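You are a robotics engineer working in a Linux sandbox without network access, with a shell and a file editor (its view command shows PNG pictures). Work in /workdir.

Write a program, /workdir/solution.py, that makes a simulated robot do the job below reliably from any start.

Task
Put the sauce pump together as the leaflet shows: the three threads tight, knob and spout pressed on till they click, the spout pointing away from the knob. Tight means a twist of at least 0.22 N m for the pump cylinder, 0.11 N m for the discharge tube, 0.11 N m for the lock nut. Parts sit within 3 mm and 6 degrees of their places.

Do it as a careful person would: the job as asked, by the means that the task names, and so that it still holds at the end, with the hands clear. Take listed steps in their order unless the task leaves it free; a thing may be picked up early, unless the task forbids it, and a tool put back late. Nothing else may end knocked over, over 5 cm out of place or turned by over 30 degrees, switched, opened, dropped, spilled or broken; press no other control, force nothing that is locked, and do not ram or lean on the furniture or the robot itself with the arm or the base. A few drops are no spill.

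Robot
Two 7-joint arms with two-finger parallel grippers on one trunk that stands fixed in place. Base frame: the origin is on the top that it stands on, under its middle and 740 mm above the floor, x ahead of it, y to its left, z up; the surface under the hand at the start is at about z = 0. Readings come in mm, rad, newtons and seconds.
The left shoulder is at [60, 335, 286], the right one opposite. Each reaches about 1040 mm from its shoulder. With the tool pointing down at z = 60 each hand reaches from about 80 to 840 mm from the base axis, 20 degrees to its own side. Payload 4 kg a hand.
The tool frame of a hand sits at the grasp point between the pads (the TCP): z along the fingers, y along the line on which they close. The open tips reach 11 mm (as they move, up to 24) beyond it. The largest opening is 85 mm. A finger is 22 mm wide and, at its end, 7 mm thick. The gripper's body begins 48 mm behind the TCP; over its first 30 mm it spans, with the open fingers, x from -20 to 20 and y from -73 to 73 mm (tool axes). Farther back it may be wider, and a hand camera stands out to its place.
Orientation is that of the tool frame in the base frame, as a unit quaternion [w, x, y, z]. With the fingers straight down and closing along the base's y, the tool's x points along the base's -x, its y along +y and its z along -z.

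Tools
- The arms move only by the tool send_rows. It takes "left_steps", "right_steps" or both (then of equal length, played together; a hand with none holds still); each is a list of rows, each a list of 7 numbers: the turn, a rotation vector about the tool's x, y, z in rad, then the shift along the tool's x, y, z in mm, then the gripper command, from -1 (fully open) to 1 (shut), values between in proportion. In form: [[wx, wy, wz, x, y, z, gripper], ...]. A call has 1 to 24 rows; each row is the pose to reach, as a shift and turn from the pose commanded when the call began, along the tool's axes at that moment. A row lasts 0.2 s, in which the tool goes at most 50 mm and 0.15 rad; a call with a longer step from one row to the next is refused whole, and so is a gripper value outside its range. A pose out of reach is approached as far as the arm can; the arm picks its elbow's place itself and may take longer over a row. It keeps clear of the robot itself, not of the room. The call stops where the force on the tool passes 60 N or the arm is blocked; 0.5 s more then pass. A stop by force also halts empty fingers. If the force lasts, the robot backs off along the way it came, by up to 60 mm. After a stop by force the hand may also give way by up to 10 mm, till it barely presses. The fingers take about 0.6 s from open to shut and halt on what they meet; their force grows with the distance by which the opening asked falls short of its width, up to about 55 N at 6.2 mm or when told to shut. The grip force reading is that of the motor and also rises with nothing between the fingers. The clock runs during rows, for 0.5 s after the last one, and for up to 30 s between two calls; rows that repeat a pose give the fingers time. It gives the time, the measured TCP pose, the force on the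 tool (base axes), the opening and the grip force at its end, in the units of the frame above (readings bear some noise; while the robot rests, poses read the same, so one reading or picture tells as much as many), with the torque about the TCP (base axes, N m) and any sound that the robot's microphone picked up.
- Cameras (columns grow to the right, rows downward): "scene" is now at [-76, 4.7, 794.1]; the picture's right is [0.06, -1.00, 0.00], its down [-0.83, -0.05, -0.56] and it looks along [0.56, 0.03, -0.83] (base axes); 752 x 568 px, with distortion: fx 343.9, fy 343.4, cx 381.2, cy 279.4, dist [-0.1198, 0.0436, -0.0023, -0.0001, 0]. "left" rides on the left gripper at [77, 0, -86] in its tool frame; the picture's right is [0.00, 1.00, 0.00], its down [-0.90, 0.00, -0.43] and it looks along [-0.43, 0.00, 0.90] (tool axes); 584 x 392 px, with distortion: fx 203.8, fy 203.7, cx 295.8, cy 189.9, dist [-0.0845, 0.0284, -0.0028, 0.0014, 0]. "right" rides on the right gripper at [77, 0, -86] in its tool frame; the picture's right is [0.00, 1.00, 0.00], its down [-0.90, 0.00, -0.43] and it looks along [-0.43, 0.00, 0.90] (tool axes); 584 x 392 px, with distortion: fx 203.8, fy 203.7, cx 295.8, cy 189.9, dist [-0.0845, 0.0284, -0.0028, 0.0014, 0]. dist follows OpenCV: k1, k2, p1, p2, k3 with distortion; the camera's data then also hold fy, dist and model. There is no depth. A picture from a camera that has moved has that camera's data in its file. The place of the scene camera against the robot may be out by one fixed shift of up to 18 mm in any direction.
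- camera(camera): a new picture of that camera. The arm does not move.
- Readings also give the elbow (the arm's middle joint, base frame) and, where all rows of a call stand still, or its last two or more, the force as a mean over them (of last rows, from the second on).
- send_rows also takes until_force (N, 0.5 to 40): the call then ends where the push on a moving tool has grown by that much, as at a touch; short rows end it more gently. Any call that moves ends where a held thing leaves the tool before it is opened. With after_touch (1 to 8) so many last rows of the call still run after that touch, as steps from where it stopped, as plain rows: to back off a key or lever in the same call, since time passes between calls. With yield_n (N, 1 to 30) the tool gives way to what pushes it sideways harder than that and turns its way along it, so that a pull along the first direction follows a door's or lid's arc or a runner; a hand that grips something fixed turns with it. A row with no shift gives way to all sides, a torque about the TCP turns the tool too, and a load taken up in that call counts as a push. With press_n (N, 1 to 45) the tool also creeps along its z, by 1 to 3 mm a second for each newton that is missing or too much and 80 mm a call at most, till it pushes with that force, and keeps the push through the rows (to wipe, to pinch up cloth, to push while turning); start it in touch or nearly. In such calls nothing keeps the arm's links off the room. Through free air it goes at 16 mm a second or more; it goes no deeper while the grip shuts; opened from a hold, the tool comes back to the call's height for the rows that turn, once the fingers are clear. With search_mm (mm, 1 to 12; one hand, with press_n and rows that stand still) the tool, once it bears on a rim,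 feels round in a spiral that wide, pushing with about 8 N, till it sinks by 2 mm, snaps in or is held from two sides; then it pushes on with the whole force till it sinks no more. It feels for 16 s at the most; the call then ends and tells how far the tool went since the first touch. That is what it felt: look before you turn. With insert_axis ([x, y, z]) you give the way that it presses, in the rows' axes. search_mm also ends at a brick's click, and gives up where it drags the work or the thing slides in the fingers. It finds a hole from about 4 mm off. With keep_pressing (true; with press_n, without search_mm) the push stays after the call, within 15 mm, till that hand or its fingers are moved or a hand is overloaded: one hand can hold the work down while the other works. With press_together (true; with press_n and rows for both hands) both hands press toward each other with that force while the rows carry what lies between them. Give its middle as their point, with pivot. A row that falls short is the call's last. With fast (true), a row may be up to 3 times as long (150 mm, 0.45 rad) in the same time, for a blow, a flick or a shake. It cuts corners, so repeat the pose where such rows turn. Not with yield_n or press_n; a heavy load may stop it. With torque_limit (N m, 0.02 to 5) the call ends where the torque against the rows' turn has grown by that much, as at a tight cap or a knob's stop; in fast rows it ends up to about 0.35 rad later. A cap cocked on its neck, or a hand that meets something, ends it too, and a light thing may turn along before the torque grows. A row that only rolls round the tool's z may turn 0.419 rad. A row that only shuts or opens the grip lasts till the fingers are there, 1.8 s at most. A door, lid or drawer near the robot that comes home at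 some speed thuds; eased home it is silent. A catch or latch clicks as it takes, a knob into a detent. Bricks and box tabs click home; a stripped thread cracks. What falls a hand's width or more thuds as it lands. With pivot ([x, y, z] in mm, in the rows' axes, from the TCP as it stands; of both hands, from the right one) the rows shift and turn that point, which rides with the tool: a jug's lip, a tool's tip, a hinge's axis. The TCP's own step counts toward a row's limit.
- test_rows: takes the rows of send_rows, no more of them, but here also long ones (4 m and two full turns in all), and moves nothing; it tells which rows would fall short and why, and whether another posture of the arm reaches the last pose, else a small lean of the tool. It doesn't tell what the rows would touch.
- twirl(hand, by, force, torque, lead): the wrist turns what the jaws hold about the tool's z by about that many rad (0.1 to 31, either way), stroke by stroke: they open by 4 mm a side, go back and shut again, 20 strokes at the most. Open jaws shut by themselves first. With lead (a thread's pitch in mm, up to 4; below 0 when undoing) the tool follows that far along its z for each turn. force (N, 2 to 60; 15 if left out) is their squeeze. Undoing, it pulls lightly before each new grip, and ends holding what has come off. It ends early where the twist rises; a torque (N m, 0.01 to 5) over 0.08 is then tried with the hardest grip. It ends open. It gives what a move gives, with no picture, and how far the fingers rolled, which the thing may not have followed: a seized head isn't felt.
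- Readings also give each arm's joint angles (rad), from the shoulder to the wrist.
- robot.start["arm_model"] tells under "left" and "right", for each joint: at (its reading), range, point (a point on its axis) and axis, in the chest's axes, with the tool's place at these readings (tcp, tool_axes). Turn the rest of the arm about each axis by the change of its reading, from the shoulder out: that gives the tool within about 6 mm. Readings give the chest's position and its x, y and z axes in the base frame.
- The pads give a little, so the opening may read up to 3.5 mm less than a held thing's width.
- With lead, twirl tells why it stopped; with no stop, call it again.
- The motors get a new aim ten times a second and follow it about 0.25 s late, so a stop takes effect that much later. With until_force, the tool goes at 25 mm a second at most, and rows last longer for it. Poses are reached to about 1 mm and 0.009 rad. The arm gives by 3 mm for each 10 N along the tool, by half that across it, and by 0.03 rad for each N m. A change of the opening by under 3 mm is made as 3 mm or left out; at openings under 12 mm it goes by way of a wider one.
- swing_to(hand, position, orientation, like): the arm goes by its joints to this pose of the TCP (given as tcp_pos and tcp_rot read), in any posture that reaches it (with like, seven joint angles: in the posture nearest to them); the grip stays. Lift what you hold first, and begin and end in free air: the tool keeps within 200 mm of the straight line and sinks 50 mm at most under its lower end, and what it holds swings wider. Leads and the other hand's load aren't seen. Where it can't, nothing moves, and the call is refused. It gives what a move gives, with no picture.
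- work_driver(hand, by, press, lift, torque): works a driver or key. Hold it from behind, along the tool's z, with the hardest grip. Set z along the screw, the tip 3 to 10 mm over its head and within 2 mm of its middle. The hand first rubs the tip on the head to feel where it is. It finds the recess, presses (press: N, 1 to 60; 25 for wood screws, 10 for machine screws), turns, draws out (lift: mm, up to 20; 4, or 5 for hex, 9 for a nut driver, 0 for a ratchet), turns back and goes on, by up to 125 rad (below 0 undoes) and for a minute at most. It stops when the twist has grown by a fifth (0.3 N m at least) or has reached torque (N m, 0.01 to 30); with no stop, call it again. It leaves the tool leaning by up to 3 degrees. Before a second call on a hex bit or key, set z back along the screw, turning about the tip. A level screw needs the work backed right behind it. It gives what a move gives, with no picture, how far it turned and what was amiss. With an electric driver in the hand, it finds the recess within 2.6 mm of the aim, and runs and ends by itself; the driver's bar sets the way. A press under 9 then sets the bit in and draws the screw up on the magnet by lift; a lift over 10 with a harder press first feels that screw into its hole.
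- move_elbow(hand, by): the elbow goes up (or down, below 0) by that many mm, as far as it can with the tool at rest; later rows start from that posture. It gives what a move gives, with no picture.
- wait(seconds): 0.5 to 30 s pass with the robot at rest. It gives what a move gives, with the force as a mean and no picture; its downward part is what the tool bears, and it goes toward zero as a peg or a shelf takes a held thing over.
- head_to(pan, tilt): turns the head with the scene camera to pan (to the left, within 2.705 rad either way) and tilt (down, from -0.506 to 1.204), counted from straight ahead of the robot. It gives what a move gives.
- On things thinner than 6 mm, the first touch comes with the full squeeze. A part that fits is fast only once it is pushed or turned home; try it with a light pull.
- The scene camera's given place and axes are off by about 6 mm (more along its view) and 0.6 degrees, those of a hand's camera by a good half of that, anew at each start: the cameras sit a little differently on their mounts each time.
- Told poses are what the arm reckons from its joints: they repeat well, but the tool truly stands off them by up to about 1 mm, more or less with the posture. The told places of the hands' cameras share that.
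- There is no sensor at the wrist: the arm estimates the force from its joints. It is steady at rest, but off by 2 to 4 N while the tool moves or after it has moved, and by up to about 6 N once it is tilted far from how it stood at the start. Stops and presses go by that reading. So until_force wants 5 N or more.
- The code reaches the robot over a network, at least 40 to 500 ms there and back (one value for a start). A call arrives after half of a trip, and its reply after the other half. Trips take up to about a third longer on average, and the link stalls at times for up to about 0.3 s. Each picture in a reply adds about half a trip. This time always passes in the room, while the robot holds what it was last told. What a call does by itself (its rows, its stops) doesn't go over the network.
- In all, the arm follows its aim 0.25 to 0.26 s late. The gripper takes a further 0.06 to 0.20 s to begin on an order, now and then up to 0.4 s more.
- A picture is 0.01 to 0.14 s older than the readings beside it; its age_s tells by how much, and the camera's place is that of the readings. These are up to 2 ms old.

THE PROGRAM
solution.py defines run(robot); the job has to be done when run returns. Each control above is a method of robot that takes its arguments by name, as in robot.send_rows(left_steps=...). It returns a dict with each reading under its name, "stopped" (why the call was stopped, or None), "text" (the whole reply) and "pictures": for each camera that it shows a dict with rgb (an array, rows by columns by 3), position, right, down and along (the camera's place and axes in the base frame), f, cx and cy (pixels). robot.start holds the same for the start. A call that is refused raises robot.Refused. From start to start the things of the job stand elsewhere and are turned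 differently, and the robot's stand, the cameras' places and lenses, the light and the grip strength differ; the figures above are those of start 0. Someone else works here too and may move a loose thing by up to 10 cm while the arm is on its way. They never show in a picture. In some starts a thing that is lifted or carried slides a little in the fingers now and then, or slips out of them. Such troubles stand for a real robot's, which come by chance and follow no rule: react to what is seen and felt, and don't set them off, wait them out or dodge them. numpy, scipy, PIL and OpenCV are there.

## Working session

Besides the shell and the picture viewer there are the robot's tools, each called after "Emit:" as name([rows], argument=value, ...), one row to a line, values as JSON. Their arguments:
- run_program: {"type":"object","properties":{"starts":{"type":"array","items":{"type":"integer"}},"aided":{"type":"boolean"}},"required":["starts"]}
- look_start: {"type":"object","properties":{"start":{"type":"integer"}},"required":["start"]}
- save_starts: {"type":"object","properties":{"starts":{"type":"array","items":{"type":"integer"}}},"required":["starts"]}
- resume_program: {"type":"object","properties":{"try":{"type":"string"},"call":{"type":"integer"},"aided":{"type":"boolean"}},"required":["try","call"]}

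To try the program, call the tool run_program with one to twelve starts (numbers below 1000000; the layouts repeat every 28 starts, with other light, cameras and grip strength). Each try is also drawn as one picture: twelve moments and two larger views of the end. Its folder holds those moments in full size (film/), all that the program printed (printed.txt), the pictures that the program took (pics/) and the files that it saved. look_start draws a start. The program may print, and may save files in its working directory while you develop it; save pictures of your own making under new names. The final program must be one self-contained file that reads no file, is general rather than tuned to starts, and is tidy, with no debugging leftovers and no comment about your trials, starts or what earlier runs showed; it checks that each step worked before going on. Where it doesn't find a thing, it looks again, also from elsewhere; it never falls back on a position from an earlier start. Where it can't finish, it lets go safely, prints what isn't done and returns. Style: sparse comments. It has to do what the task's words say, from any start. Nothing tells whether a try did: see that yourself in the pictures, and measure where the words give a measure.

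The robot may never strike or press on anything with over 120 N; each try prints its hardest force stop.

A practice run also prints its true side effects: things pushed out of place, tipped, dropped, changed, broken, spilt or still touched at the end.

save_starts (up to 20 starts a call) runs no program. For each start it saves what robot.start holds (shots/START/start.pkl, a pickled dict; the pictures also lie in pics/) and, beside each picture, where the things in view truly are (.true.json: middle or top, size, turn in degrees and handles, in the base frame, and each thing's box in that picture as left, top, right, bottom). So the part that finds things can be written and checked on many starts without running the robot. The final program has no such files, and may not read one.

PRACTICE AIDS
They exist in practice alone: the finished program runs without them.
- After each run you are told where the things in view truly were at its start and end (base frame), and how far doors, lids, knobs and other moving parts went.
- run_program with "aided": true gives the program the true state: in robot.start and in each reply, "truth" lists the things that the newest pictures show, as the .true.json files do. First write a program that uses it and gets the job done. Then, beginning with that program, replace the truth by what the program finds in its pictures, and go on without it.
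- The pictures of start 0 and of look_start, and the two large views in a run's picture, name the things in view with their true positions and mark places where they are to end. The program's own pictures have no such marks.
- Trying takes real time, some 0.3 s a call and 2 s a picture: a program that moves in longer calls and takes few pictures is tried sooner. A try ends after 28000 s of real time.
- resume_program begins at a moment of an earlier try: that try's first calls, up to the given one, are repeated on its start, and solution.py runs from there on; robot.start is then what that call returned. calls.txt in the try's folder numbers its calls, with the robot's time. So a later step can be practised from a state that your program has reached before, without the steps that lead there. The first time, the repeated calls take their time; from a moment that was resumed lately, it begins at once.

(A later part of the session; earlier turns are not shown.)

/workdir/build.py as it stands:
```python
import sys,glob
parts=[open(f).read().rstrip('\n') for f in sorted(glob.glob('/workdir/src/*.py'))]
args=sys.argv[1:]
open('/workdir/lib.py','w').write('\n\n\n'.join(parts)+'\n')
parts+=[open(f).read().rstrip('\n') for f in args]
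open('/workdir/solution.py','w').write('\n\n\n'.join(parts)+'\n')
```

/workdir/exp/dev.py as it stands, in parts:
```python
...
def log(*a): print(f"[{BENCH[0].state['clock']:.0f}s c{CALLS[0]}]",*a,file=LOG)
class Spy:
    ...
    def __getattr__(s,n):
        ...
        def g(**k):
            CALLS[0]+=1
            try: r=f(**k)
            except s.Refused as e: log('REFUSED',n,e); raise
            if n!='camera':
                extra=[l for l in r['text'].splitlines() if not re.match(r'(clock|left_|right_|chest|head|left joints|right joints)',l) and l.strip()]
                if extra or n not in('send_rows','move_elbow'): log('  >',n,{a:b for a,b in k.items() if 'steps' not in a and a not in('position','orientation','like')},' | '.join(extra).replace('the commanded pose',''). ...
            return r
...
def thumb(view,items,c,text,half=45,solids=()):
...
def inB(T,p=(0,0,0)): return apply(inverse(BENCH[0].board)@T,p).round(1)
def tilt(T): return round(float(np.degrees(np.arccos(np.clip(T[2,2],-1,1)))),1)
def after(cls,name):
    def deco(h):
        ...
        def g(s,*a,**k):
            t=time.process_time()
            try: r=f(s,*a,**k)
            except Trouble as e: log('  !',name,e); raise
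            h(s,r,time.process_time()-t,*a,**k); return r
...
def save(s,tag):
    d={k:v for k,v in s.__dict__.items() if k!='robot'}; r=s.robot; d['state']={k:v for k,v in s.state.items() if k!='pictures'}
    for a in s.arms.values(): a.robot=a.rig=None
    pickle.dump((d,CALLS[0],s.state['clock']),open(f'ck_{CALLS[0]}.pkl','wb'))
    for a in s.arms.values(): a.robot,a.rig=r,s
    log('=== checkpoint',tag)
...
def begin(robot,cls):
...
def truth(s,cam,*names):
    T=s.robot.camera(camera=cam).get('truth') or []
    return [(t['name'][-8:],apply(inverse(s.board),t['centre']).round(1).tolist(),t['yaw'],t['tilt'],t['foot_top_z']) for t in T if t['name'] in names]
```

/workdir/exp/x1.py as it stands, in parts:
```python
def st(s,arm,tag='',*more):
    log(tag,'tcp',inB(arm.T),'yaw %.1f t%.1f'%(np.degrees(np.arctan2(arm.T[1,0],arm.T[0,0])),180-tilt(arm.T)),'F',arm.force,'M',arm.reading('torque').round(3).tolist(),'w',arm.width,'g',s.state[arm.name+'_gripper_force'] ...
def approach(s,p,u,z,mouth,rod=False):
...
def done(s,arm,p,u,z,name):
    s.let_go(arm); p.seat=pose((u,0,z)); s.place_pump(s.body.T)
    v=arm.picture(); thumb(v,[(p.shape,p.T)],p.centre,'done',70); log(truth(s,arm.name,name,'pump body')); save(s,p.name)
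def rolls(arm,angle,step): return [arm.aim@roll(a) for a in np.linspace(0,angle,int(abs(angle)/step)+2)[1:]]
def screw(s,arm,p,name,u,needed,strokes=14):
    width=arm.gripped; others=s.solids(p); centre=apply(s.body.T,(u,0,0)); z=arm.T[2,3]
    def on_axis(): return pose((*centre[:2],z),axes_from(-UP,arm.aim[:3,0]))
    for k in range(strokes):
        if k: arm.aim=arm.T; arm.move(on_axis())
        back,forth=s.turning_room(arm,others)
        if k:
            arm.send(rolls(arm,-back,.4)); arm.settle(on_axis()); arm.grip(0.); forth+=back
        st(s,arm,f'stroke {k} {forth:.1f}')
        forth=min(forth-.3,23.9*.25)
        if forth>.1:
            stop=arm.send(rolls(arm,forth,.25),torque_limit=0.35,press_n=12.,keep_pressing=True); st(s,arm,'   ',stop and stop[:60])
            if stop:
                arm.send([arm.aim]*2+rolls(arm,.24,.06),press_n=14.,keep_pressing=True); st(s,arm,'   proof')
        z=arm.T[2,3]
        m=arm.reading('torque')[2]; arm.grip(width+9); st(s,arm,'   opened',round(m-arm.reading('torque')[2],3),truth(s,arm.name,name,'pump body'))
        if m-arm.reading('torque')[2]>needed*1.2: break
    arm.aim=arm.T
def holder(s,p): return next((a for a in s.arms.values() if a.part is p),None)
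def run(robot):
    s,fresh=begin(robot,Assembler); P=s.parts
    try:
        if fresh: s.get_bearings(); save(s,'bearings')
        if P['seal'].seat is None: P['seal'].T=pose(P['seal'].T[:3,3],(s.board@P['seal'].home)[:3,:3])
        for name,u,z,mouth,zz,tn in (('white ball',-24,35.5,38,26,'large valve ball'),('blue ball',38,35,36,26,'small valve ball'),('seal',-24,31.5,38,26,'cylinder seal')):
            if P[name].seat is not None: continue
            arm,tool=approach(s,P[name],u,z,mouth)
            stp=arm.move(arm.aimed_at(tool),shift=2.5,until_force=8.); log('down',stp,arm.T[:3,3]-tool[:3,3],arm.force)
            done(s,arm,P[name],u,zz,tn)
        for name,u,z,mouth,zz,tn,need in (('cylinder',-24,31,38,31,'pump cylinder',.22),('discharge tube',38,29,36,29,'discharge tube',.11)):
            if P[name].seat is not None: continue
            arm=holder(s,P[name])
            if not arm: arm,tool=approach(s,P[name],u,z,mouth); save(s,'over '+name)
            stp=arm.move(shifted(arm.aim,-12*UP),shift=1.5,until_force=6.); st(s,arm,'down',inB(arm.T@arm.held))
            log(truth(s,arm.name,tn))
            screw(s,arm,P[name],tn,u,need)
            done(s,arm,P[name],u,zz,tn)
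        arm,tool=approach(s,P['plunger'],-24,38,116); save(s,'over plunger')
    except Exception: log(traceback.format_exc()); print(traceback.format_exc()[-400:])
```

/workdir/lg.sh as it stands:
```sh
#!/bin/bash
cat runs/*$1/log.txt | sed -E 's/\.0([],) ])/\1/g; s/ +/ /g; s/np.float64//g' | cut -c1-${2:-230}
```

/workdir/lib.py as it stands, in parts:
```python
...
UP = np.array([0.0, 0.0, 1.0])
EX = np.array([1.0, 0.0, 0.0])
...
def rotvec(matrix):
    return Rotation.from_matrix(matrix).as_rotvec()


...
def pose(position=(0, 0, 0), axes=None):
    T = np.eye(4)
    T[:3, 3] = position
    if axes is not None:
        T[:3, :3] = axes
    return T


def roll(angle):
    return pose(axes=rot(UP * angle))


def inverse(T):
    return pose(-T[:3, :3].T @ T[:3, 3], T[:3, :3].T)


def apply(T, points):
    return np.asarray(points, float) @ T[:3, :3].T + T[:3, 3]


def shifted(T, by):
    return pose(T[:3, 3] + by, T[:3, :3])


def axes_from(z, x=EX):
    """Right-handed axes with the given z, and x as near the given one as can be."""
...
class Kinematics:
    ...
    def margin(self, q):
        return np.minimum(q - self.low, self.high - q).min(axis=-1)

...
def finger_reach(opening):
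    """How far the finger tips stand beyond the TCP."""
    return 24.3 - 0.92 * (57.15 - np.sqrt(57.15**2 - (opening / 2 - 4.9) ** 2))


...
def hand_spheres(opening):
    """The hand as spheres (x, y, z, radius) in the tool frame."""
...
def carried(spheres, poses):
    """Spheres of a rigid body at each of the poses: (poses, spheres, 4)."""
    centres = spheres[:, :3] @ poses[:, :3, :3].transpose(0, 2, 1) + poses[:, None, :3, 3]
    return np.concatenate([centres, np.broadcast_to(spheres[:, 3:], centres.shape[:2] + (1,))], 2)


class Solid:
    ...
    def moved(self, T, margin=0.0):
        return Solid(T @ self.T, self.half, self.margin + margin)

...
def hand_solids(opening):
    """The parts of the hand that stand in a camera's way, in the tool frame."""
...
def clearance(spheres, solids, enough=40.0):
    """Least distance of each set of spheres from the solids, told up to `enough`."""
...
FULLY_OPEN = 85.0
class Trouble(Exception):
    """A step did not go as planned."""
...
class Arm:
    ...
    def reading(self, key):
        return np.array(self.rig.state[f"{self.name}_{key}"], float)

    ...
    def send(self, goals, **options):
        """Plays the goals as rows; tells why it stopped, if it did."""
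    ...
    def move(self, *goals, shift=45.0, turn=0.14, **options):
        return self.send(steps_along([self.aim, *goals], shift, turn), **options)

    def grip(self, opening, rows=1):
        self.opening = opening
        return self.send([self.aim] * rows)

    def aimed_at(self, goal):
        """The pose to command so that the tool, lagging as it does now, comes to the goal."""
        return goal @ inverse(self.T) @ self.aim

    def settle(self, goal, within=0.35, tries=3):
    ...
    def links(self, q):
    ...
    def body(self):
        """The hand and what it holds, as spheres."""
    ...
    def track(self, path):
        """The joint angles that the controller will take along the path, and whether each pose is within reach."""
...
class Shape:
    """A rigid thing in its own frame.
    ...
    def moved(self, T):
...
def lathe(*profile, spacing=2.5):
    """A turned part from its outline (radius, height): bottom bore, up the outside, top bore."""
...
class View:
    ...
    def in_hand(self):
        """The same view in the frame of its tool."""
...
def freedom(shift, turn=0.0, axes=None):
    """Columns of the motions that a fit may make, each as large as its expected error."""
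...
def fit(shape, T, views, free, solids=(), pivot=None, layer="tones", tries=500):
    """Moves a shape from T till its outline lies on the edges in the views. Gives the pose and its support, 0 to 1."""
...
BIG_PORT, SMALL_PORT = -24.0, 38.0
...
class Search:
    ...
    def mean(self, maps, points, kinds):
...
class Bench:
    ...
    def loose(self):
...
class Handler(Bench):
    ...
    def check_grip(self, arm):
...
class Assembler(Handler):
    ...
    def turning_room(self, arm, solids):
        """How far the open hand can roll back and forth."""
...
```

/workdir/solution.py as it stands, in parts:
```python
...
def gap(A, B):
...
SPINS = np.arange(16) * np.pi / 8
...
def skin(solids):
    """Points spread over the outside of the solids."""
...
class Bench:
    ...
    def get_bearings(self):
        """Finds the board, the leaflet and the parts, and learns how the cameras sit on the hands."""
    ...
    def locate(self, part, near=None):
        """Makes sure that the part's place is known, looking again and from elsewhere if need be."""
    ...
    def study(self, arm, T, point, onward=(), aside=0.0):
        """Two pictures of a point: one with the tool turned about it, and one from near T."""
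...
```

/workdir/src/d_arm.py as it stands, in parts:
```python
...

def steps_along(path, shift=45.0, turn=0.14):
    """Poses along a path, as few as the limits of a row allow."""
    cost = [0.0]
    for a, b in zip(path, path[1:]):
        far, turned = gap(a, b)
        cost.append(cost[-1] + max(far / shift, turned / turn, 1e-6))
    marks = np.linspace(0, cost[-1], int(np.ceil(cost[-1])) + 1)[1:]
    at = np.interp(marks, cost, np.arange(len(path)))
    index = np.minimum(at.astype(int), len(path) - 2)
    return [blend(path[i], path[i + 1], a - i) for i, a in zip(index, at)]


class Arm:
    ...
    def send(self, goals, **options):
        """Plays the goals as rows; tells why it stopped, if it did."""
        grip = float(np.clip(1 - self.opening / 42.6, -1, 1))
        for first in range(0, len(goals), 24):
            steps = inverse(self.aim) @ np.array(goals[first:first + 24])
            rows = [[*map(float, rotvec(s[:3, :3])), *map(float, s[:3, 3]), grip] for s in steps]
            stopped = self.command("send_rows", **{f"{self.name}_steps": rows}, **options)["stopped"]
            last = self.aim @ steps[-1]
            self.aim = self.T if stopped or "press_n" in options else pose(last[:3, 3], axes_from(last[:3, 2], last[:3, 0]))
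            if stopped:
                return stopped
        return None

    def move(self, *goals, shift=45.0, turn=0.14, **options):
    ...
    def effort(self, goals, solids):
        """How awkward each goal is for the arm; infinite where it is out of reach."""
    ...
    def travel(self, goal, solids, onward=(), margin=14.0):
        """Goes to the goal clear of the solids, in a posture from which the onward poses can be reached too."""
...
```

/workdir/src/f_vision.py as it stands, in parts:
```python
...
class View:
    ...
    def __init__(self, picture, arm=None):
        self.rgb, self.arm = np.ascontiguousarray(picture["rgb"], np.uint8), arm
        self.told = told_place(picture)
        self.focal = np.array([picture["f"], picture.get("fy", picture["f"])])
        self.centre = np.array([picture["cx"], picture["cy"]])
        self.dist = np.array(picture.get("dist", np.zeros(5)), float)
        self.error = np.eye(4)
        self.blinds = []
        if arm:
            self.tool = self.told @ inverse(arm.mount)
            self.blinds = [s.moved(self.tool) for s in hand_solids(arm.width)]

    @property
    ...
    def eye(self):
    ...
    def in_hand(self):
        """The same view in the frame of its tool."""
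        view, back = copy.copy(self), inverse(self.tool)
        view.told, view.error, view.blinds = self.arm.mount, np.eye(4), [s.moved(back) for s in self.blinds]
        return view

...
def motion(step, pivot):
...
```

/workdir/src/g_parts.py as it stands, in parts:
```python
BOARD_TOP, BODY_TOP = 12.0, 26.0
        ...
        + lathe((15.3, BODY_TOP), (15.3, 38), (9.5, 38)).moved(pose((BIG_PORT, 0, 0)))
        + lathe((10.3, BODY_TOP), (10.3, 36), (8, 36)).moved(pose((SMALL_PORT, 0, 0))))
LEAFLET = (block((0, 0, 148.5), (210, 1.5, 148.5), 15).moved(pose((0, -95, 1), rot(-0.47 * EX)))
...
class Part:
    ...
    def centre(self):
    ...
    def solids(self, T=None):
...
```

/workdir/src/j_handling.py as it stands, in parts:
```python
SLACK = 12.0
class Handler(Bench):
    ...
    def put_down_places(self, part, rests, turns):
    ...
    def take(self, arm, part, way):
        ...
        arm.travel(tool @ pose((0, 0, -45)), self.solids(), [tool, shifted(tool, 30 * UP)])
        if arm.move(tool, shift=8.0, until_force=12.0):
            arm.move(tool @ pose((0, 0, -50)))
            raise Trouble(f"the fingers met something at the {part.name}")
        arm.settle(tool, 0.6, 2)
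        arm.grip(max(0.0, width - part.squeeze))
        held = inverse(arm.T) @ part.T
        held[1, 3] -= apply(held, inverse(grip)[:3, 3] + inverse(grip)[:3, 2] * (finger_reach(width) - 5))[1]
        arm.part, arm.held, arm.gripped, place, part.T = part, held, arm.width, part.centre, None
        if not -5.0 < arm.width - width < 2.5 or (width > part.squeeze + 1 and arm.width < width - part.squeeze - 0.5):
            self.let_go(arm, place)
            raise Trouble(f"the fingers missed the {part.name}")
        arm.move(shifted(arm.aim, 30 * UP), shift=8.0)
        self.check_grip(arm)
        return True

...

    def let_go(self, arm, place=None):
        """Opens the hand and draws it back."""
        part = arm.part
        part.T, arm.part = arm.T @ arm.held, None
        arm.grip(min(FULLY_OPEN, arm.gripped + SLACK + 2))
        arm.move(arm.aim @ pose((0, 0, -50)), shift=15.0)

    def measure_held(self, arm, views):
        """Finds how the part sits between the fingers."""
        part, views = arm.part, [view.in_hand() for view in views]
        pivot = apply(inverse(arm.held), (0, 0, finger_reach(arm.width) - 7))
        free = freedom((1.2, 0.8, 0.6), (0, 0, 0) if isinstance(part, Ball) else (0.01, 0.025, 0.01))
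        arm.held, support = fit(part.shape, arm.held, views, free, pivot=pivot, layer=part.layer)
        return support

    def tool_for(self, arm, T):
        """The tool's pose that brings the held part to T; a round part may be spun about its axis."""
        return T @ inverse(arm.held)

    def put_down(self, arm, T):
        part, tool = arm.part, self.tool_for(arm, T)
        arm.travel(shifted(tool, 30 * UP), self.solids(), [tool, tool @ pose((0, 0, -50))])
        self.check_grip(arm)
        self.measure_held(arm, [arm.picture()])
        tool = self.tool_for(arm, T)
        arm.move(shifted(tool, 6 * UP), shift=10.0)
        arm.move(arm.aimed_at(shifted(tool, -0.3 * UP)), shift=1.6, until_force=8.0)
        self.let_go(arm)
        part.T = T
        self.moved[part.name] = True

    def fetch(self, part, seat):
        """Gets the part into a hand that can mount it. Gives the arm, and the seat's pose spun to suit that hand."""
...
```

```bash
cd /workdir && python3 - <<'E'
p='src/j_handling.py'; s=open(p).read()
a=s.index('    def measure_held('); b=s.index('    def tool_for(')
s=s[:a]+'''    def measure_held(self, arm, views):
        """Finds how the part sits between the fingers; it may have slid downward."""
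        part, views = arm.part, [view.in_hand() for view in views]
        pivot = apply(inverse(arm.held), (0, 0, finger_reach(arm.width) - 7))
        down = axes_from(-arm.T[2, :3] * (1, 0, 1))
        turns = np.array([0.01, 0.03, 0.01]) * (not isinstance(part, Ball))
        found = fit(part.shape, arm.held, views, freedom((0.6, 0.8, 0.6), turns), pivot=pivot, layer=part.layer)
        for slid in (3.0, 8.0):
            free = np.hstack([freedom((0.25, 0.8, 3.0), axes=down), freedom(0, turns * (1, 2, 1))])
            T, support = fit(part.shape, shifted(arm.held, slid * down[:, 2]), views, free, pivot=pivot, layer=part.layer)
            found = (T, support) if support > found[1] + 0.04 else found
        arm.held = found[0]
        return found[1]

'''+s[b:]
open(p,'w').write(s)
p='src/g_parts.py'; s=open(p).read()
s=s.replace("lathe((10.3, BODY_TOP), (10.3, 36), (8, 36))","lathe((10.3, BODY_TOP), (10.3, 38), (8, 38))")
open(p,'w').write(s)
p='exp/x1.py'; s=open(p).read()
a=s.index('def screw('); b=s.index('def holder')
s=s[:a]+'''def screw(s,arm,p,name,u,needed,strokes=8):
    width=arm.gripped; others=s.solids(p); centre=apply(s.body.T,(u,0,0)); z=arm.T[2,3]; total=0
    def on_axis(): return pose((*centre[:2],z),axes_from(-UP,arm.aim[:3,0]))
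    for k in range(strokes):
        if k: arm.aim=arm.T; arm.move(on_axis())
        back,forth=s.turning_room(arm,others)
        if k:
            arm.send(rolls(arm,-back,.4)); arm.settle(on_axis()); arm.grip(0.); forth+=back
        if arm.width<width-3: raise Trouble('gone')
        forth=min(forth-.2,23.9*.25); M=[0]
        if forth>.1:
            T0=arm.T; stop=arm.send(rolls(arm,forth,.25),torque_limit=0.3,press_n=12.,keep_pressing=True)
            turned=(rotvec((inverse(T0)@arm.T)[:3,:3])[2]+.1)%6.283-.1; total+=turned
            st(s,arm,f'stroke {k} {forth:.1f} total {np.degrees(total):.0f}',bool(stop))
            if stop or total>18.5:
                M=[]
                for i in range(6):
                    arm.send(rolls(arm,.06,.1),press_n=14.,keep_pressing=True); M.append(arm.reading('torque')[2]); total+=.06
                st(s,arm,'   proof',M)
        z=arm.T[2,3]
        arm.grip(width+9); log('     ',truth(s,arm.name,name,'pump body','bridge plate'))
        if np.mean(M[-4:])>needed*1.3: break
    arm.aim=arm.T
'''+s[b:]
s=s.replace("('discharge tube',38,29,36,29,","('discharge tube',38,26,38,26,").replace("('blue ball',38,35,36,26","('blue ball',38,35,38,26")
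s=s.replace("shifted(arm.aim,-12*UP),shift=1.5","shifted(arm.aim,-16*UP),shift=1.5")
s=s.replace('''            log(truth(s,arm.name,tn))
''','''            log(truth(s,arm.name,tn))
            T0=arm.T; stp=arm.move(shifted(arm.aim,8*UP),shift=1.5,until_force=5.); st(s,arm,'pull',bool(stp))
            if not stp: raise Trouble('not engaged')
            arm.move(T0)
''')
open(p,'w').write(s)
E
sed -i "s/if extra or n not in('send_rows','move_elbow')/extra=[l for l in extra if 'as was asked' not in l and 'amount asked' not in l]\n                if extra or n not in('send_rows','move_elbow')/" exp/dev.py
sed -i "s/'M',arm.reading('torque').round(3).tolist()/'M',arm.reading('torque').round(2)/" exp/x1.py
python3 build.py exp/dev.py exp/x1.py
```

```text
(no output)
```

Emit:
resume_program(try="025_start8", call=167, aided=true)

```text
start 8: the program ran to its end; ended at 575 s after 84 calls; force stops 0; side effects: sp tube is still touched; picture: runs/032_start8/film.png
truly, at the start (base frame, mm): large valve ball middle [386.0, 27.0, 20.0], turned 72.0 degrees; cylinder seal middle [651.0, -28.0, 23.0], turned 135.0 degrees; plunger middle [610.0, -267.0, 96.0], turned 67.0 degrees; bridge plate middle [435.0, 230.0, 24.0], turned 135.0 degrees; guide bush middle [642.0, 41.0, 20.0], turned -141.0 degrees; gauging collar middle [752.0, -108.0, 22.0], turned 135.0 degrees; gauging collar middle [706.0, -154.0, 22.0], turned 135.0 degrees; return spring middle [358.0, -1.0, 37.0], turned 37.0 degrees; spring washer middle [516.0, 106.0, 24.0], turned 135.0 degrees; pump cylinder middle [772.0, -51.0, 33.0], turned -140.0 degrees; discharge tube middle [487.0, -130.0, 23.0], turned -84.0 degrees; lock nut middle [385.0, 156.0, 18.0], turned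 -30.0 degrees; pump knob middle [274.0, 277.0, 16.0], turned -16.0 degrees; pump spout middle [553.0, 14.0, 21.0], turned 164.0 degrees; sauce pump leaflet middle [318.0, -220.0, 133.0], turned 140.0 degrees; pump body middle [484.0, -10.0, 25.0], turned 135.0 degrees
truly, at the end (base frame, mm): large valve ball middle [505.0, -26.0, 34.0], turned 64.0 degrees; small valve ball middle [470.0, 25.0, 33.0], turned 113.0 degrees; cylinder seal middle [506.0, -25.0, 28.0], turned 108.0 degrees; plunger middle [610.0, -267.0, 96.0], turned 67.0 degrees; bridge plate middle [435.0, 230.0, 24.0], turned 135.0 degrees; guide bush middle [642.0, 41.0, 20.0], turned -141.0 degrees; gauging collar middle [752.0, -108.0, 22.0], turned 135.0 degrees; gauging collar middle [706.0, -154.0, 22.0], turned 135.0 degrees; return spring middle [358.0, -1.0, 37.0], turned 37.0 degrees; spring washer middle [516.0, 106.0, 24.0], turned 135.0 degrees; pump cylinder middle [505.0, -26.0, 73.0], turned 169.0 degrees; discharge tube middle [458.0, 15.0, 114.0], turned -50.0 degrees; lock nut middle [385.0, 156.0, 18.0], turned -30.0 degrees; pump knob middle [274.0, 277.0, 16.0], turned -16.0 degrees; pump spout middle [553.0, 14.0, 21.0], turned 164.0 degrees; pump body middle [491.0, -6.0, 25.0], turned 125.0 degrees
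Traceback (most recent call last):
  File "solution.py", line 1810, in run
    if not stp: raise Trouble('not engaged')
                ^^^^^^^^^^^^^^^^^^^^^^^^^^^^
<run_path>.Trouble: not engaged
```

```bash
cd /workdir && ./lg.sh 032_start8 260
```

```text
[398s c168] down tcp [-23.9 0.4 117.5] yaw -67.8 t0.7 F [-0.7 -0.5 1.7] M [ 0.09 -0.1 0.13] w 40.9 g 41.2 [-24.1 1.6 37.9]
[398s c169] [('cylinder', [-23.7, 0.8, 79.8], -160, 0, [37, 122])]
[400s c170] pull tcp [-23.8 -0.2 118.3] yaw -67.8 t0.8 F [ 0.5 -0.2 1. ] M [ 0.06 0.05 -0.01] w 40.9 g 41.3 True
[404s c172] stroke 0 1.3 total 74 tcp [-24.2 0.7 116.9] yaw -142.3 t0.7 F [-3.1 -2.5 10.6] M [-0.01 0.04 0.06] w 40.9 g 41.2 False
[406s c174] [('ge plate', [204.6, -134.4, 23.8], 135, 0, [21, 26]), ('cylinder', [-24.4, 1.5, 78.8], 125, 0, [37, 121]), ('ump body', [-1.1, 0.7, 24.8], 135, 0, [12, 38])]
[430s c181] stroke 1 6 total 417 tcp [-24.1 -0.5 114.9] yaw -123.3 t0.2 F [-0.9 -1.6 12.6] M [-0.25 0.12 0. ] w 40.9 g 41.7 False
[432s c183] [('ge plate', [204.6, -134.4, 23.8], 135, 0, [21, 26]), ('cylinder', [-24.4, 0, 76.8], 142, 0, [35, 120]), ('ump body', [-0.4, 0, 24.8], 135, 0, [12, 38])]
[457s c190] stroke 2 6 total 759 tcp [-24.2 -0. 113.2] yaw -104.5 t0.2 F [-3.3 -1.7 12.7] M [-0.07 -0.05 0.03] w 40.9 g 41.3 False
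[458s c192] [('ge plate', [204.6, -134.4, 23.8], 135, 0, [21, 26]), ('cylinder', [-24.4, 0, 74.8], 160, 0, [33, 118]), ('ump body', [-0.4, 0, 24.8], 135, 0, [12, 38])]
[483s c199] stroke 3 6 total 1100 tcp [-23.8 -1.2 110.9] yaw -102.1 t0.4 F [-1.8 -0.5 1.8] M [ 0.07 -0.19 -0.13] w 39.5 g 39.8 True
[490s c205] proof tcp [-25.2 -4.7 109.5] yaw -120.9 t0.9 F [ 2.1 0.8 13.9] M [-0.28 -0.05 0.72] w 40.3 g 41.6 [(0.33), (0.45), (0.57), (0.62), (0.64), (0.72)]
[492s c207] [('ge plate', [204.6, -134.4, 23.8], 135, 0, [21, 26]), ('cylinder', [-25.8, -2.8, 72.8], 168, 0, [31, 116]), ('ump body', [-1.8, -7, 24.8], 125, 0, [12, 38])]
[496s c211] [('cylinder', [-25.8, -2.8, 72.8], 168, 0, [31, 116]), ('ump body', [-1.8, -7, 24.8], 125, 0, [12, 38])]
[496s c211] === checkpoint cylinder
[496s c211] plan discharge tube 1.0s right to [-132. 54. 12.] t0 w 23.4 pitch 60 tool tilt 23 -> 60 from [-85.7 82.1 22.9] t 83.3
[508s c216] examine discharge tube 0.2s True [-85.8 83.2 23.5] t 83.9 like 0.97 th [1, 2]
[520s c222] taken discharge tube width 23.5/23.4 now 23.5 grip 40.7
[524s c224] held discharge tube 0.42 d [ 0.04 1.01 -0.46] [-0.1 0.2 -0.1] end [-71.47 1.14 56.75] th 3
[531s c228] plan discharge tube 0.2s right final w 23.4 pitch 0 tool tilt 0 -> 0 from [-132. 54. 79.5] t 0.0
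[543s c234] examine discharge tube 0.2s True [-133.1 53.4 79.5] t 0.2 like 0.88 th [4, 5]
[554s c240] taken discharge tube width 23.5/23.4 now 23.5 grip 32.5
[564s c244] held discharge tube 0.49 d [ 1.36 0.65 -0.47] [ 0.1 -0.3 -0. ] end [ 0.4 0.75 98.97] th 6
[564s c244] pump 0.41 [-1.8 -1.1 0.3] [0. 0. 5.4] [7, 8]
[569s c248] settled [ 0.23 0.36 -0.18]
[569s c248] === checkpoint over discharge tube
[571s c249] down tcp [ 37. 1.1 137.8] yaw -62.4 t0.6 F [-0.1 -0.3 2.9] M [ 0.15 -0.05 0.09] w 23.5 g 32.3 [35.8 1.7 38.8]
[571s c250] [('rge tube', [35.7, 0.7, 105.8], -50, 0, [38, 174])]
[574s c251] pull tcp [ 37.5 1. 146.3] yaw -62.4 t0.8 F [-1. 1.2 0.4] M [-0.16 -0.16 -0.07] w 23.5 g 33.1 False
[574s c251] Traceback (most recent call last):
 File "solution.py", line 1810, in run
 if not stp: raise Trouble('not engaged')
 ^^^^^^^^^^^^^^^^^^^^^^^^^^^^
<run_path>.Trouble: not engaged
```

```bash
cd /workdir && python3 - <<'E'
p='src/f_vision.py'; s=open(p).read()
s=s.replace('''        self.blinds = []
        if arm:
            self.tool = self.told @ inverse(arm.mount)
            self.blinds = [s.moved(self.tool) for s in hand_solids(arm.width)]
''','''        self.blinds = []
        if arm:
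            self.tool, self.hand = self.told @ inverse(arm.mount), hand_solids(arm.width)
            self.blinds = [s.moved(self.tool) for s in self.hand + (arm.part.solids(arm.held) if arm.part else [])]
''')
s=s.replace('''        view, back = copy.copy(self), inverse(self.tool)
        view.told, view.error, view.blinds = self.arm.mount, np.eye(4), [s.moved(back) for s in self.blinds]
''','''        view = copy.copy(self)
        view.told, view.error, view.blinds = self.arm.mount, np.eye(4), self.hand
''')
open(p,'w').write(s)
open('src/k_steps.py','w').write('''TURN = 2 * np.pi
TORQUE_NOISE = 0.07


def rolls(T, angle, step):
    return [T @ roll(a) for a in np.linspace(0, angle, int(abs(angle) / step) + 2)[1:]]


class Assembler(Handler):
    def mounted(self):
        return [part for part in self.parts.values() if part.seat is not None]

    def place_pump(self, T):
        for part in self.mounted():
            part.T = T @ part.seat

    def clutter(self):
        return [solid for part in self.loose() if part.T is not None for solid in part.solids()]

    def sight_pump(self, views):
        shape = sum((part.shape.moved(part.seat) for part in self.mounted()), Shape())
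        level = shifted(self.body.T, UP * (self.board[2, 3] - self.body.T[2, 3]))
        starts = [level] + [level @ motion(np.r_[0, 0, 0, 0, 0, turn], u * EX)
                            for turn in (-0.1, -0.22, -0.34, 0.12) for u in (BIG_PORT, SMALL_PORT)]
        T, _ = max((fit(shape, T, views, freedom((4, 4, 0), (0, 0, 0.05)), self.clutter(), tries=200) for T in starts),
                   key=lambda f: f[1])
        T, support = fit(shape, T, views, freedom((1, 1, 0.6), (0, 0, 0.01)), self.clutter())
        self.place_pump(T)
        return support

    def sight_rod(self, views):
        """The rod's pose; it leans as far as its piston lets it."""
        rod = self.parts["plunger"]
        upper = lathe((3.9, 90), (3.9, 168.5), (0, 168.5))
        solids = [s for p in self.mounted() if p is not rod for s in p.solids()]
        T, support = fit(upper, rod.T, views, freedom((0.5, 0.5, 0.7), (0.025, 0.025, 0)), solids, pivot=7 * UP)
        return T, support

    def turning_room(self, arm, solids):
        """How far the open hand can roll back and forth."""
        angles = np.arange(0, 6.5, 0.1)
        spheres, room = hand_spheres(min(FULLY_OPEN, arm.gripped + 9)), []
        for sign in (-1, 1):
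            path = np.array([arm.T @ roll(sign * a) for a in angles])
            q, reached = arm.track(path)
            blocked = ~reached
            for space, least in ((clearance(carried(spheres, path), solids), 4.0), (clearance(arm.links(q), solids), 15.0),
                                 (100 * arm.kin.margin(q), 25.0)):
                blocked |= space < min(least, space[0] - 0.5)
            room.append(angles[max(np.argmax(np.r_[blocked, True]) - 1, 0)])
        return room

    def holds_fast(self, arm):
        """Tries the held part with a light pull."""
        start = arm.T
        fast = arm.move(shifted(arm.aim, 8 * UP), shift=1.5, until_force=5.0) and arm.T[2, 3] < start[2, 3] + 4
        if fast:
            arm.move(start)
        return bool(fast)

    def proves_tight(self, arm, needed):
        """Turns on by small steps, pressing the pump onto the board, till the twist is beyond doubt."""
        twists = []
        for _ in range(8):
            arm.send(rolls(arm.aim, 0.05, 0.1), press_n=15.0, keep_pressing=True)
            twists.append(arm.reading("torque")[2])
            if any(np.mean(twists[-n:]) - 3 * TORQUE_NOISE / np.sqrt(n) > needed for n in range(2, len(twists) + 1)):
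                return True
        return False

    def screw(self, arm, part, axis, needed):
        """Turns the part down its thread, stroke by stroke, till it is tight."""
        others, turned, height = self.solids(part), 0.0, arm.T[2, 3]
        for stroke in range(24):
            if stroke:
                upright = pose((*axis[:2], height), axes_from(-UP, arm.T[:3, 0]))
                arm.move(upright)
            back, forth = self.turning_room(arm, others)
            if stroke:
                arm.send(rolls(arm.aim, -back, 0.4))
                arm.settle(upright @ roll(-back))
                arm.grip(0.0)
                self.check_grip(arm)
                forth += back
            start = arm.T
            stopped = arm.send(rolls(arm.aim, np.clip(forth - 0.4, 0, 5.9), 0.25), torque_limit=0.3, press_n=14.0, keep_pressing=True)
            turned += (rotvec((inverse(start) @ arm.T)[:3, :3])[2] + 0.1) % TURN - 0.1
            tight = (stopped or turned > 2.95 * TURN) and self.proves_tight(arm, needed)
            height = arm.T[2, 3]
            arm.grip(arm.gripped + 9)
            arm.aim = arm.T
            if tight and turned > 2.5 * TURN:
                return
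            if turned > 5 * TURN:
                break
        raise Trouble(f"the {part.name} did not come tight")
''')
p='exp/x1.py'; s=open(p).read()
a=s.index('def rolls('); b=s.index('def holder')
s=s[:a]+s[b:]
a=s.index("            T0=arm.T; stp=arm.move(shifted(arm.aim,8*UP)"); b=s.index("            done(s,arm,P[name],u,zz,tn)\n        arm,tool")
s=s[:a]+'''            if not s.holds_fast(arm): raise Trouble('not engaged')
            s.screw(arm,P[name],apply(s.body.T,(u,0,0)),need)
'''+s[b:]
s=s.replace("        arm,tool=approach(s,P['plunger'],-24,38,116); save(s,'over plunger')\n",'''        p=P['plunger']
        if p.seat is None:
            arm=holder(s,p)
            if not arm: arm,tool=approach(s,p,-24,38,116); save(s,'over plunger')
            log(truth(s,arm.name,'plunger','pump cylinder'))
            stp=arm.move(arm.aimed_at(shifted(s.tool,-3*UP)),shift=4,until_force=6.); st(s,arm,'down',inB(arm.T@arm.held),truth(s,arm.name,'plunger'))
            if (arm.T@arm.held)[2,3]>50: raise Trouble('rim')
            done(s,arm,p,-24,38,'plunger')
        p=P['bridge plate']
        if p.seat is None:
            arm=holder(s,p)
            if not arm: arm,tool=approach(s,p,0,116,207); save(s,'over plate')
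''')
open(p,'w').write(s)
p='exp/dev.py'; s=open(p).read()
s+='''_send=Arm.send
def send(arm,goals,**o):
    r=_send(arm,goals,**o)
    if 'press_n' in o: log('   press rows',len(goals),'z %.1f yaw %.0f'%(arm.T[2,3],np.degrees(np.arctan2(arm.T[1,0],arm.T[0,0]))),'F',arm.force,'M',arm.reading('torque'),'w',arm.width,'STOP' if r else '')
    return r
Arm.send=send
'''
open(p,'w').write(s)
E
python3 build.py exp/dev.py exp/x1.py; tail -25 exp/x1.py
```

```text
            arm,tool=approach(s,P[name],u,z,mouth)
            stp=arm.move(arm.aimed_at(tool),shift=2.5,until_force=8.); log('down',stp,arm.T[:3,3]-tool[:3,3],arm.force)
            done(s,arm,P[name],u,zz,tn)
        for name,u,z,mouth,zz,tn,need in (('cylinder',-24,31,38,31,'pump cylinder',.22),('discharge tube',38,26,38,26,'discharge tube',.11)):
            if P[name].seat is not None: continue
            arm=holder(s,P[name])
            if not arm: arm,tool=approach(s,P[name],u,z,mouth); save(s,'over '+name)
            stp=arm.move(shifted(arm.aim,-16*UP),shift=1.5,until_force=6.); st(s,arm,'down',inB(arm.T@arm.held))
            log(truth(s,arm.name,tn))
            if not s.holds_fast(arm): raise Trouble('not engaged')
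            s.screw(arm,P[name],apply(s.body.T,(u,0,0)),need)
            done(s,arm,P[name],u,zz,tn)
        p=P['plunger']
        if p.seat is None:
            arm=holder(s,p)
            if not arm: arm,tool=approach(s,p,-24,38,116); save(s,'over plunger')
            log(truth(s,arm.name,'plunger','pump cylinder'))
            stp=arm.move(arm.aimed_at(shifted(s.tool,-3*UP)),shift=4,until_force=6.); st(s,arm,'down',inB(arm.T@arm.held),truth(s,arm.name,'plunger'))
            if (arm.T@arm.held)[2,3]>50: raise Trouble('rim')
            done(s,arm,p,-24,38,'plunger')
        p=P['bridge plate']
        if p.seat is None:
            arm=holder(s,p)
            if not arm: arm,tool=approach(s,p,0,116,207); save(s,'over plate')
    except Exception: log(traceback.format_exc()); print(traceback.format_exc()[-400:])
```

Emit:
resume_program(try="032_start8", call=211, aided=true)

```text
start 8: the program ran to its end; ended at 519 s after 11 calls; force stops 0; side effects: none; picture: runs/033_start8/film.png
truly, at the start (base frame, mm): large valve ball middle [386.0, 27.0, 20.0], turned 72.0 degrees; cylinder seal middle [651.0, -28.0, 23.0], turned 135.0 degrees; plunger middle [610.0, -267.0, 96.0], turned 67.0 degrees; bridge plate middle [435.0, 230.0, 24.0], turned 135.0 degrees; guide bush middle [642.0, 41.0, 20.0], turned -141.0 degrees; gauging collar middle [752.0, -108.0, 22.0], turned 135.0 degrees; gauging collar middle [706.0, -154.0, 22.0], turned 135.0 degrees; return spring middle [358.0, -1.0, 37.0], turned 37.0 degrees; spring washer middle [516.0, 106.0, 24.0], turned 135.0 degrees; pump cylinder middle [772.0, -51.0, 33.0], turned -140.0 degrees; discharge tube middle [487.0, -130.0, 23.0], turned -84.0 degrees; lock nut middle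 [385.0, 156.0, 18.0], turned -30.0 degrees; pump knob middle [274.0, 277.0, 16.0], turned -16.0 degrees; pump spout middle [553.0, 14.0, 21.0], turned 164.0 degrees; sauce pump leaflet middle [318.0, -220.0, 133.0], turned 140.0 degrees; pump body middle [484.0, -10.0, 25.0], turned 135.0 degrees
truly, at the end (base frame, mm): cylinder seal middle [506.0, -25.0, 28.0], turned 108.0 degrees; plunger middle [610.0, -267.0, 96.0], turned 67.0 degrees; bridge plate middle [435.0, 230.0, 24.0], turned 135.0 degrees; guide bush middle [642.0, 41.0, 20.0], turned -141.0 degrees; gauging collar middle [752.0, -108.0, 22.0], turned 135.0 degrees; gauging collar middle [706.0, -154.0, 22.0], turned 135.0 degrees; return spring middle [358.0, -1.0, 37.0], turned 37.0 degrees; spring washer middle [516.0, 106.0, 24.0], turned 135.0 degrees; pump cylinder middle [505.0, -26.0, 73.0], turned 169.0 degrees; discharge tube middle [490.0, -130.0, 23.0], turned -84.0 degrees; lock nut middle [385.0, 156.0, 18.0], turned -30.0 degrees; pump knob middle [274.0, 277.0, 16.0], turned -16.0 degrees; pump spout middle [553.0, 14.0, 21.0], turned 164.0 degrees; pump body middle [491.0, -6.0, 25.0], turned 125.0 degrees; pump drying board middle [516.0, 22.0, 13.0], turned 135.0 degrees; sauce pump leaflet middle [318.0, -220.0, 133.0], turned 140.0 degrees
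approximate checkpoint ('032_start8', 495.6, '/workdir/runs/032_start8/ck_211.pkl')
in fetch
    taken = self.take(arm, part, way)
  File "solution.py", line 1728, in g
    try: r=f(s,*a,**k)
           ~^^^^^^^^^^
  File "solution.py", line 1531, in take
    self.check_grip(arm)
    ~~~~~~~~~~~~~~~^^^^^
  File "solution.py", line 1536, in check_grip
    raise Trouble(f"the {arm.part.name} slipped from the fingers")
<run_path>.Trouble: the discharge tube slipped from the fingers
```

```bash
cd /workdir && ./lg.sh 033_start8 260
```

```text
[497s c211] plan discharge tube 1.0s right to [-132. 54. 12.] t0 w 23.4 pitch 60 tool tilt 23 -> 60 from [-85.7 82.1 22.9] t 83.3
[507s c216] examine discharge tube 0.2s True [-85.9 83.1 23.5] t 83.8 like 0.94 th [0, 1]
[517s c222] > send_rows {} stopped in row 4 (right hand): the held thing left the tool; 
[519s c222] ! take the discharge tube slipped from the fingers
[519s c222] Traceback (most recent call last):
 File "solution.py", line 1839, in run
 if not arm: arm,tool=approach(s,P[name],u,z,mouth); save(s,'over '+name)
 ~~~~~~~~^^^^^^^^^^^^^^^^^^^^^
 File "solution.py", line 1806, in approach
 arm,seat=s.fetch(p,seat)
 ~~~~~~~^^^^^^^^
 File "solution.py", line 1582, in fetch
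 taken = self.take(arm, part, way)
 File "solution.py", line 1728, in g
 try: r=f(s,*a,**k)
 ~^^^^^^^^^^
 File "solution.py", line 1531, in take
 self.check_grip(arm)
 ~~~~~~~~~~~~~~~^^^^^
 File "solution.py", line 1536, in check_grip
 raise Trouble(f"the {arm.part.name} slipped from the fingers")
<run_path>.Trouble: the discharge tube slipped from the fingers
```

```bash
cd /workdir && python3 - <<'E'
p='src/d_arm.py'; s=open(p).read()
s=s.replace('''def steps_along(''','''class Dropped(Exception):
    """The held part left the fingers."""


def steps_along(''',1)
s=s.replace('''            if stopped:
                return stopped
        return None
''','''            if stopped and self.part and "left the tool" in stopped:
                raise Dropped(f"the {self.part.name} slipped from the fingers")
            if stopped:
                return stopped
        return None
''')
open(p,'w').write(s)

p='src/j_handling.py'; s=open(p).read()
s=s.replace('''raise Trouble(f"the {arm.part.name} slipped from the fingers")''','''raise Dropped(f"the {arm.part.name} slipped from the fingers")''')
s=s.replace("    def let_go(self, arm, place=None):","    def let_go(self, arm):").replace("self.let_go(arm, place)","self.let_go(arm)")
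s=s.replace("arm.part, arm.held, arm.gripped, place, part.T = part, held, arm.width, part.centre, None","arm.part, arm.held, arm.gripped, part.T = part, held, arm.width, None")
s+='''
    def set_aside(self, arm):
        """Puts the held part down at a free spot, lying or standing as it is held."""
        part = arm.part
        now = (arm.T @ arm.held)[:3, :3]
        rests = [axes_from(rest[:, 2], now[:, 0]) if part.round and abs(rest[2, 2]) > 0.99 else rest for rest in part.rests()]
        places = [(T @ roll(spin), cost) for T, cost in self.put_down_places(part, rests, SPINS[::2])
                  for spin in (SPINS[::4] if part.round and abs(T[2, 2]) < 0.99 else (0,))]
        tools = np.array([self.tool_for(arm, T) for T, _ in places])
        costs = arm.effort(tools, self.solids()) + [cost + gap(arm.T, T)[1] for (_, cost), T in zip(places, tools)]
        costs[clearance(carried(hand_spheres(min(FULLY_OPEN, arm.gripped + SLACK + 2)), tools), self.solids()) < 1] = np.inf
        if not np.isfinite(costs.min()):
            raise Trouble(f"there is no room to put the {part.name} down")
        self.put_down(arm, places[costs.argmin()][0])

    def look_for_dropped(self, arm):
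        part, near = arm.part, apply(arm.T @ arm.held, arm.part.middle)
        arm.part = None
        arm.grip(min(FULLY_OPEN, arm.gripped + SLACK))
        arm.move(arm.aim @ pose((0, 0, -40)), shift=15.0, until_force=15.0)
        self.locate(part, near * (1, 1, 0))
'''
open(p,'w').write(s)

p='src/k_steps.py'; s=open(p).read()
s=s.replace('''    def turning_room(''','''    def line_up(self, arm, seat, mouth):
        """Measures the held part and the pump from above the seat. Gives the tool's pose at the seat."""
        part, T = arm.part, self.body.T @ seat
        tool, rise = self.tool_for(arm, T), mouth - seat[2, 3]
        views = self.study(arm, shifted(tool, UP * (rise + 18)), T[:3, 3] + UP * rise, [shifted(tool, UP * rise)],
                           min(np.hypot(*part.skin[:, :2].T).max() + 10, 35))
        if not views:
            raise Trouble(f"the {arm.name} hand can't get at the pump")
        self.check_grip(arm)
        self.measure_held(arm, views)
        self.sight_pump(views)
        T = self.body.T @ seat
        if mouth == ROD_TOP and part.round:
            T = shifted(T, (apply(self.sight_rod(views)[0], 168.5 * UP) - T[:3, 3]) * (1, 1, 0))
        return self.tool_for(arm, T)

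    def insert(self, arm, seat, mouth, depth, went_in=None):
        """Lowers the held part till its end is `depth` past the mouth. Gives the tool's pose at the seat."""
        for attempt, nudge in enumerate(NUDGES):
            if attempt % 4 == 0:
                tool = self.line_up(arm, seat, mouth)
            at_mouth = shifted(tool, UP * (mouth - seat[2, 3]) + tool[:3, :3] @ nudge)
            if attempt % 4 == 0:
                arm.travel(shifted(at_mouth, 12 * UP), self.solids(), [at_mouth])
            above = shifted(at_mouth, 2.5 * UP)
            if not arm.move(arm.aimed_at(above), shift=4.0, until_force=8.0):
                arm.settle(above, 0.3)
                arm.move(shifted(arm.aim, -UP * (depth + 4)), shift=2.0, until_force=6.0)
            if went_in(arm) if went_in else arm.T[2, 3] < at_mouth[2, 3] - depth + 2:
                return tool
            arm.move(shifted(arm.T, UP * max(4.0, at_mouth[2, 3] + 4 - arm.T[2, 3])), shift=4.0)
        raise Trouble(f"the {arm.part.name} would not go into its place")

    def turning_room(''',1)
s=s.replace('''TORQUE_NOISE = 0.07
''','''TORQUE_NOISE = 0.07
ROD_TOP, TUBE_TOP = 206.5, 161.0
NUDGES = np.array([(0, 0, 0), (0, 0, 0), (0.8, 0, 0), (-0.8, 0, 0), (0, 0, 0), (0, 0.8, 0), (0, -0.8, 0), (-1.6, 0, 0),
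                   (1.6, 0, 0), (0.8, 0.8, 0), (-0.8, -0.8, 0), (0.8, -0.8, 0), (-0.8, 0.8, 0), (0, 1.6, 0), (0, -1.6, 0)])
''')
s+='''
    def pick(self, part, u, z):
        """Fetches the part. Gives the arm and the seat on the pump, spun to suit that hand."""
        arm, seat = self.fetch(part, self.body.T @ pose((u, 0, z)))
        return arm, inverse(self.body.T) @ seat

    def release(self, arm, z):
        part, u = arm.part, apply(inverse(self.body.T), (arm.T @ arm.held)[:3, 3])[0]
        self.let_go(arm)
        part.seat = pose((min((BIG_PORT, SMALL_PORT, 0.0), key=lambda port: abs(port - u)), 0, z))
        self.place_pump(self.body.T)

    def drop_in(self, part, u, z, low):
        arm, seat = self.pick(part, u, low)
        self.insert(arm, seat, 38.0, 36.5 - low)
        self.release(arm, z)

    def screw_on(self, part, u, z, mouth, needed):
        arm, seat = self.pick(part, u, z + 6)
        self.insert(arm, seat, mouth, mouth - z, self.holds_fast)
        self.screw(arm, part, apply(self.body.T, u * EX), needed)
        self.release(arm, z)

    def slide_on(self, part, u, z, mouth):
        arm, seat = self.pick(part, u, z)
        self.insert(arm, seat, mouth, mouth - z)
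        self.release(arm, z)

    def steps(self):
        return [("white ball", self.drop_in, BIG_PORT, 26.0, 35.5),
                ("blue ball", self.drop_in, SMALL_PORT, 26.0, 35.5),
                ("seal", self.drop_in, BIG_PORT, 26.0, 31.5),
                ("cylinder", self.screw_on, BIG_PORT, 31.0, 38.0, 0.22),
                ("discharge tube", self.screw_on, SMALL_PORT, 26.0, 38.0, 0.11),
                ("plunger", self.slide_on, BIG_PORT, 38.0, 116.0),
                ("bridge plate", self.slide_on, 0.0, 116.0, ROD_TOP),
                ("lock nut", self.screw_on, SMALL_PORT, 121.0, TUBE_TOP, 0.11)]

    def carry_out(self, name, step, *where):
        part = self.parts[name]
        for attempt in range(5):
            try:
                for arm in self.arms.values():
                    if arm.part:
                        self.set_aside(arm)
                return step(part, *where)
            except Dropped as trouble:
                print(trouble)
                self.look_for_dropped(next(arm for arm in self.arms.values() if arm.part))
            except Trouble as trouble:
                print(trouble)
        raise Trouble(f"the {name} could not be mounted")
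'''
open(p,'w').write(s)

p='exp/dev.py'; s=open(p).read()
s=s.replace("except Trouble as e: log('  !',name,e); raise","except (Trouble,Dropped) as e: log('  !',name,e); raise")
s+='''TN={'white ball':'large valve ball','blue ball':'small valve ball','seal':'cylinder seal','cylinder':'pump cylinder','first collar':'gauging collar','second collar':'gauging collar','spring':'return spring','washer':'spring washer','knob':'pump knob','spout':'pump spout'}
AIDED=[False]
def tr(s,arm,*parts): return truth(s,arm.name,*[TN.get(n,n) for n in parts]) if AIDED[0] else ''
def st(s,arm,tag='',*more):
    log(tag,'tcp',inB(arm.T),'yaw %.1f t%.1f'%(np.degrees(np.arctan2(arm.T[1,0],arm.T[0,0])),180-tilt(arm.T)),'F',arm.force,'w',arm.width,*more)
@after(Assembler,'sight_pump')
def _(s,r,t,V):
    shape=sum((q.shape.moved(q.seat) for q in s.mounted()),Shape()); top=apply(s.body.T,(0,0,max(q.seat[2,3]+q.height for q in s.mounted())*.7))
    log(f'pump {t:.1f}s',round(r,2),inB(s.body.T),np.degrees(rotvec((inverse(s.board)@s.body.T)[:3,:3]))[2].round(1),[thumb(v,[(shape,s.body.T)],top,'pump',90) for v in V])
@after(Assembler,'sight_rod')
def _(s,r,t,V):
    R,sup=r; log('rod',round(sup,2),apply(inverse(s.body.T)@R,(0,0,168.5)),tilt(R),[thumb(v,[(s.parts['plunger'].shape,R)],apply(R,(0,0,160)),'rod',35) for v in V])
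_mv=Arm.move
def mv(arm,*g,**o):
    r=_mv(arm,*g,**o)
    if o.get('until_force')==6.0 and arm.part: log('   down: end',apply(inverse(arm.rig.body.T),(arm.T@arm.held)[:3,3]).round(1),'F',arm.force,'STOP' if r else '',tr(arm.rig,arm,arm.part.name))
    return r
Arm.move=mv
@after(Assembler,'holds_fast')
def _(s,r,t,arm): log('   fast',r)
@after(Assembler,'insert')
def _(s,r,t,arm,*a): pass
@after(Assembler,'screw')
def _(s,r,t,*a): pass
@after(Assembler,'release')
def _(s,r,t,arm,*a): s.last=arm.name
@after(Assembler,'carry_out')
def _(s,r,t,name,*a):
    log(tr(s,s.arms[s.last],name,'pump body',*(['bridge plate','plunger'] if s.parts['bridge plate'].seat is not None else []))); save(s,name)
'''
open(p,'w').write(s)
open('exp/x1.py','w').write('''def run(robot):
    s,fresh=begin(robot,Assembler); P=s.parts; AIDED[0]='truth' in robot.camera(camera='left')
    try:
        if fresh: s.get_bearings(); save(s,'bearings')
        for name,*step in s.steps():
            if P[name].seat is None: s.carry_out(name,*step)
    except Exception: log(traceback.format_exc()); print(traceback.format_exc()[-300:])
''')
E
sed -i "s/s,fresh=begin(robot,Assembler); P=s.parts; AIDED\[0\]='truth' in robot.camera/s,fresh=begin(robot,Assembler); P=s.parts; AIDED[0]='truth' in s.robot.camera/" exp/x1.py; python3 build.py exp/dev.py exp/x1.py && python3 -c "import ast;ast.parse(open('solution.py').read())"
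```

```text
(no output)
```

Emit:
resume_program(try="032_start8", call=211, aided=true)

```text
start 8: the program ran to its end; ended at 803 s after 140 calls; force stops 0; side effects: none; picture: runs/034_start8/film.png
truly, at the start (base frame, mm): large valve ball middle [386.0, 27.0, 20.0], turned 72.0 degrees; cylinder seal middle [651.0, -28.0, 23.0], turned 135.0 degrees; plunger middle [610.0, -267.0, 96.0], turned 67.0 degrees; bridge plate middle [435.0, 230.0, 24.0], turned 135.0 degrees; guide bush middle [642.0, 41.0, 20.0], turned -141.0 degrees; gauging collar middle [752.0, -108.0, 22.0], turned 135.0 degrees; gauging collar middle [706.0, -154.0, 22.0], turned 135.0 degrees; return spring middle [358.0, -1.0, 37.0], turned 37.0 degrees; spring washer middle [516.0, 106.0, 24.0], turned 135.0 degrees; pump cylinder middle [772.0, -51.0, 33.0], turned -140.0 degrees; discharge tube middle [487.0, -130.0, 23.0], turned -84.0 degrees; lock nut middle [385.0, 156.0, 18.0], turned -30.0 degrees; pump knob middle [274.0, 277.0, 16.0], turned -16.0 degrees; pump spout middle [553.0, 14.0, 21.0], turned 164.0 degrees; sauce pump leaflet middle [318.0, -220.0, 133.0], turned 140.0 degrees; pump body middle [484.0, -10.0, 25.0], turned 135.0 degrees
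truly, at the end (base frame, mm): cylinder seal middle [507.0, -25.0, 28.0], turned 108.0 degrees; plunger middle [543.0, -140.0, 23.0], turned -125.0 degrees; bridge plate middle [435.0, 230.0, 24.0], turned 135.0 degrees; guide bush middle [642.0, 42.0, 20.0], turned -141.0 degrees; gauging collar middle [752.0, -108.0, 22.0], turned 135.0 degrees; gauging collar middle [706.0, -154.0, 22.0], turned 135.0 degrees; return spring middle [358.0, -1.0, 37.0], turned 37.0 degrees; spring washer middle [517.0, 107.0, 24.0], turned 135.0 degrees; pump cylinder middle [506.0, -25.0, 73.0], turned 168.0 degrees; discharge tube middle [471.0, 26.0, 94.0], turned -59.0 degrees; lock nut middle [385.0, 156.0, 18.0], turned -30.0 degrees; pump knob middle [274.0, 277.0, 16.0], turned -16.0 degrees; pump spout middle [553.0, 14.0, 21.0], turned 164.0 degrees; pump body middle [492.0, -5.0, 25.0], turned 124.0 degrees; pump drying board middle [517.0, 22.0, 13.0], turned 135.0 degrees; sauce pump leaflet middle [318.0, -220.0, 133.0], turned 140.0 degrees
approximate checkpoint ('032_start8', 495.6, '/workdir/runs/032_start8/ck_211.pkl')
the plunger slipped from the fingers
no hand can take the plunger
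no hand can take the plunger
no hand can take the plunger
no hand can take the plunger
me,*step)
                             ~~~~~~~~~~~^^^^^^^^^^^^
  File "solution.py", line 1843, in g
    try: r=f(s,*a,**k)
           ~^^^^^^^^^^
  File "solution.py", line 1801, in carry_out
    raise Trouble(f"the {name} could not be mounted")
<run_path>.Trouble: the plunger could not be mounted
```

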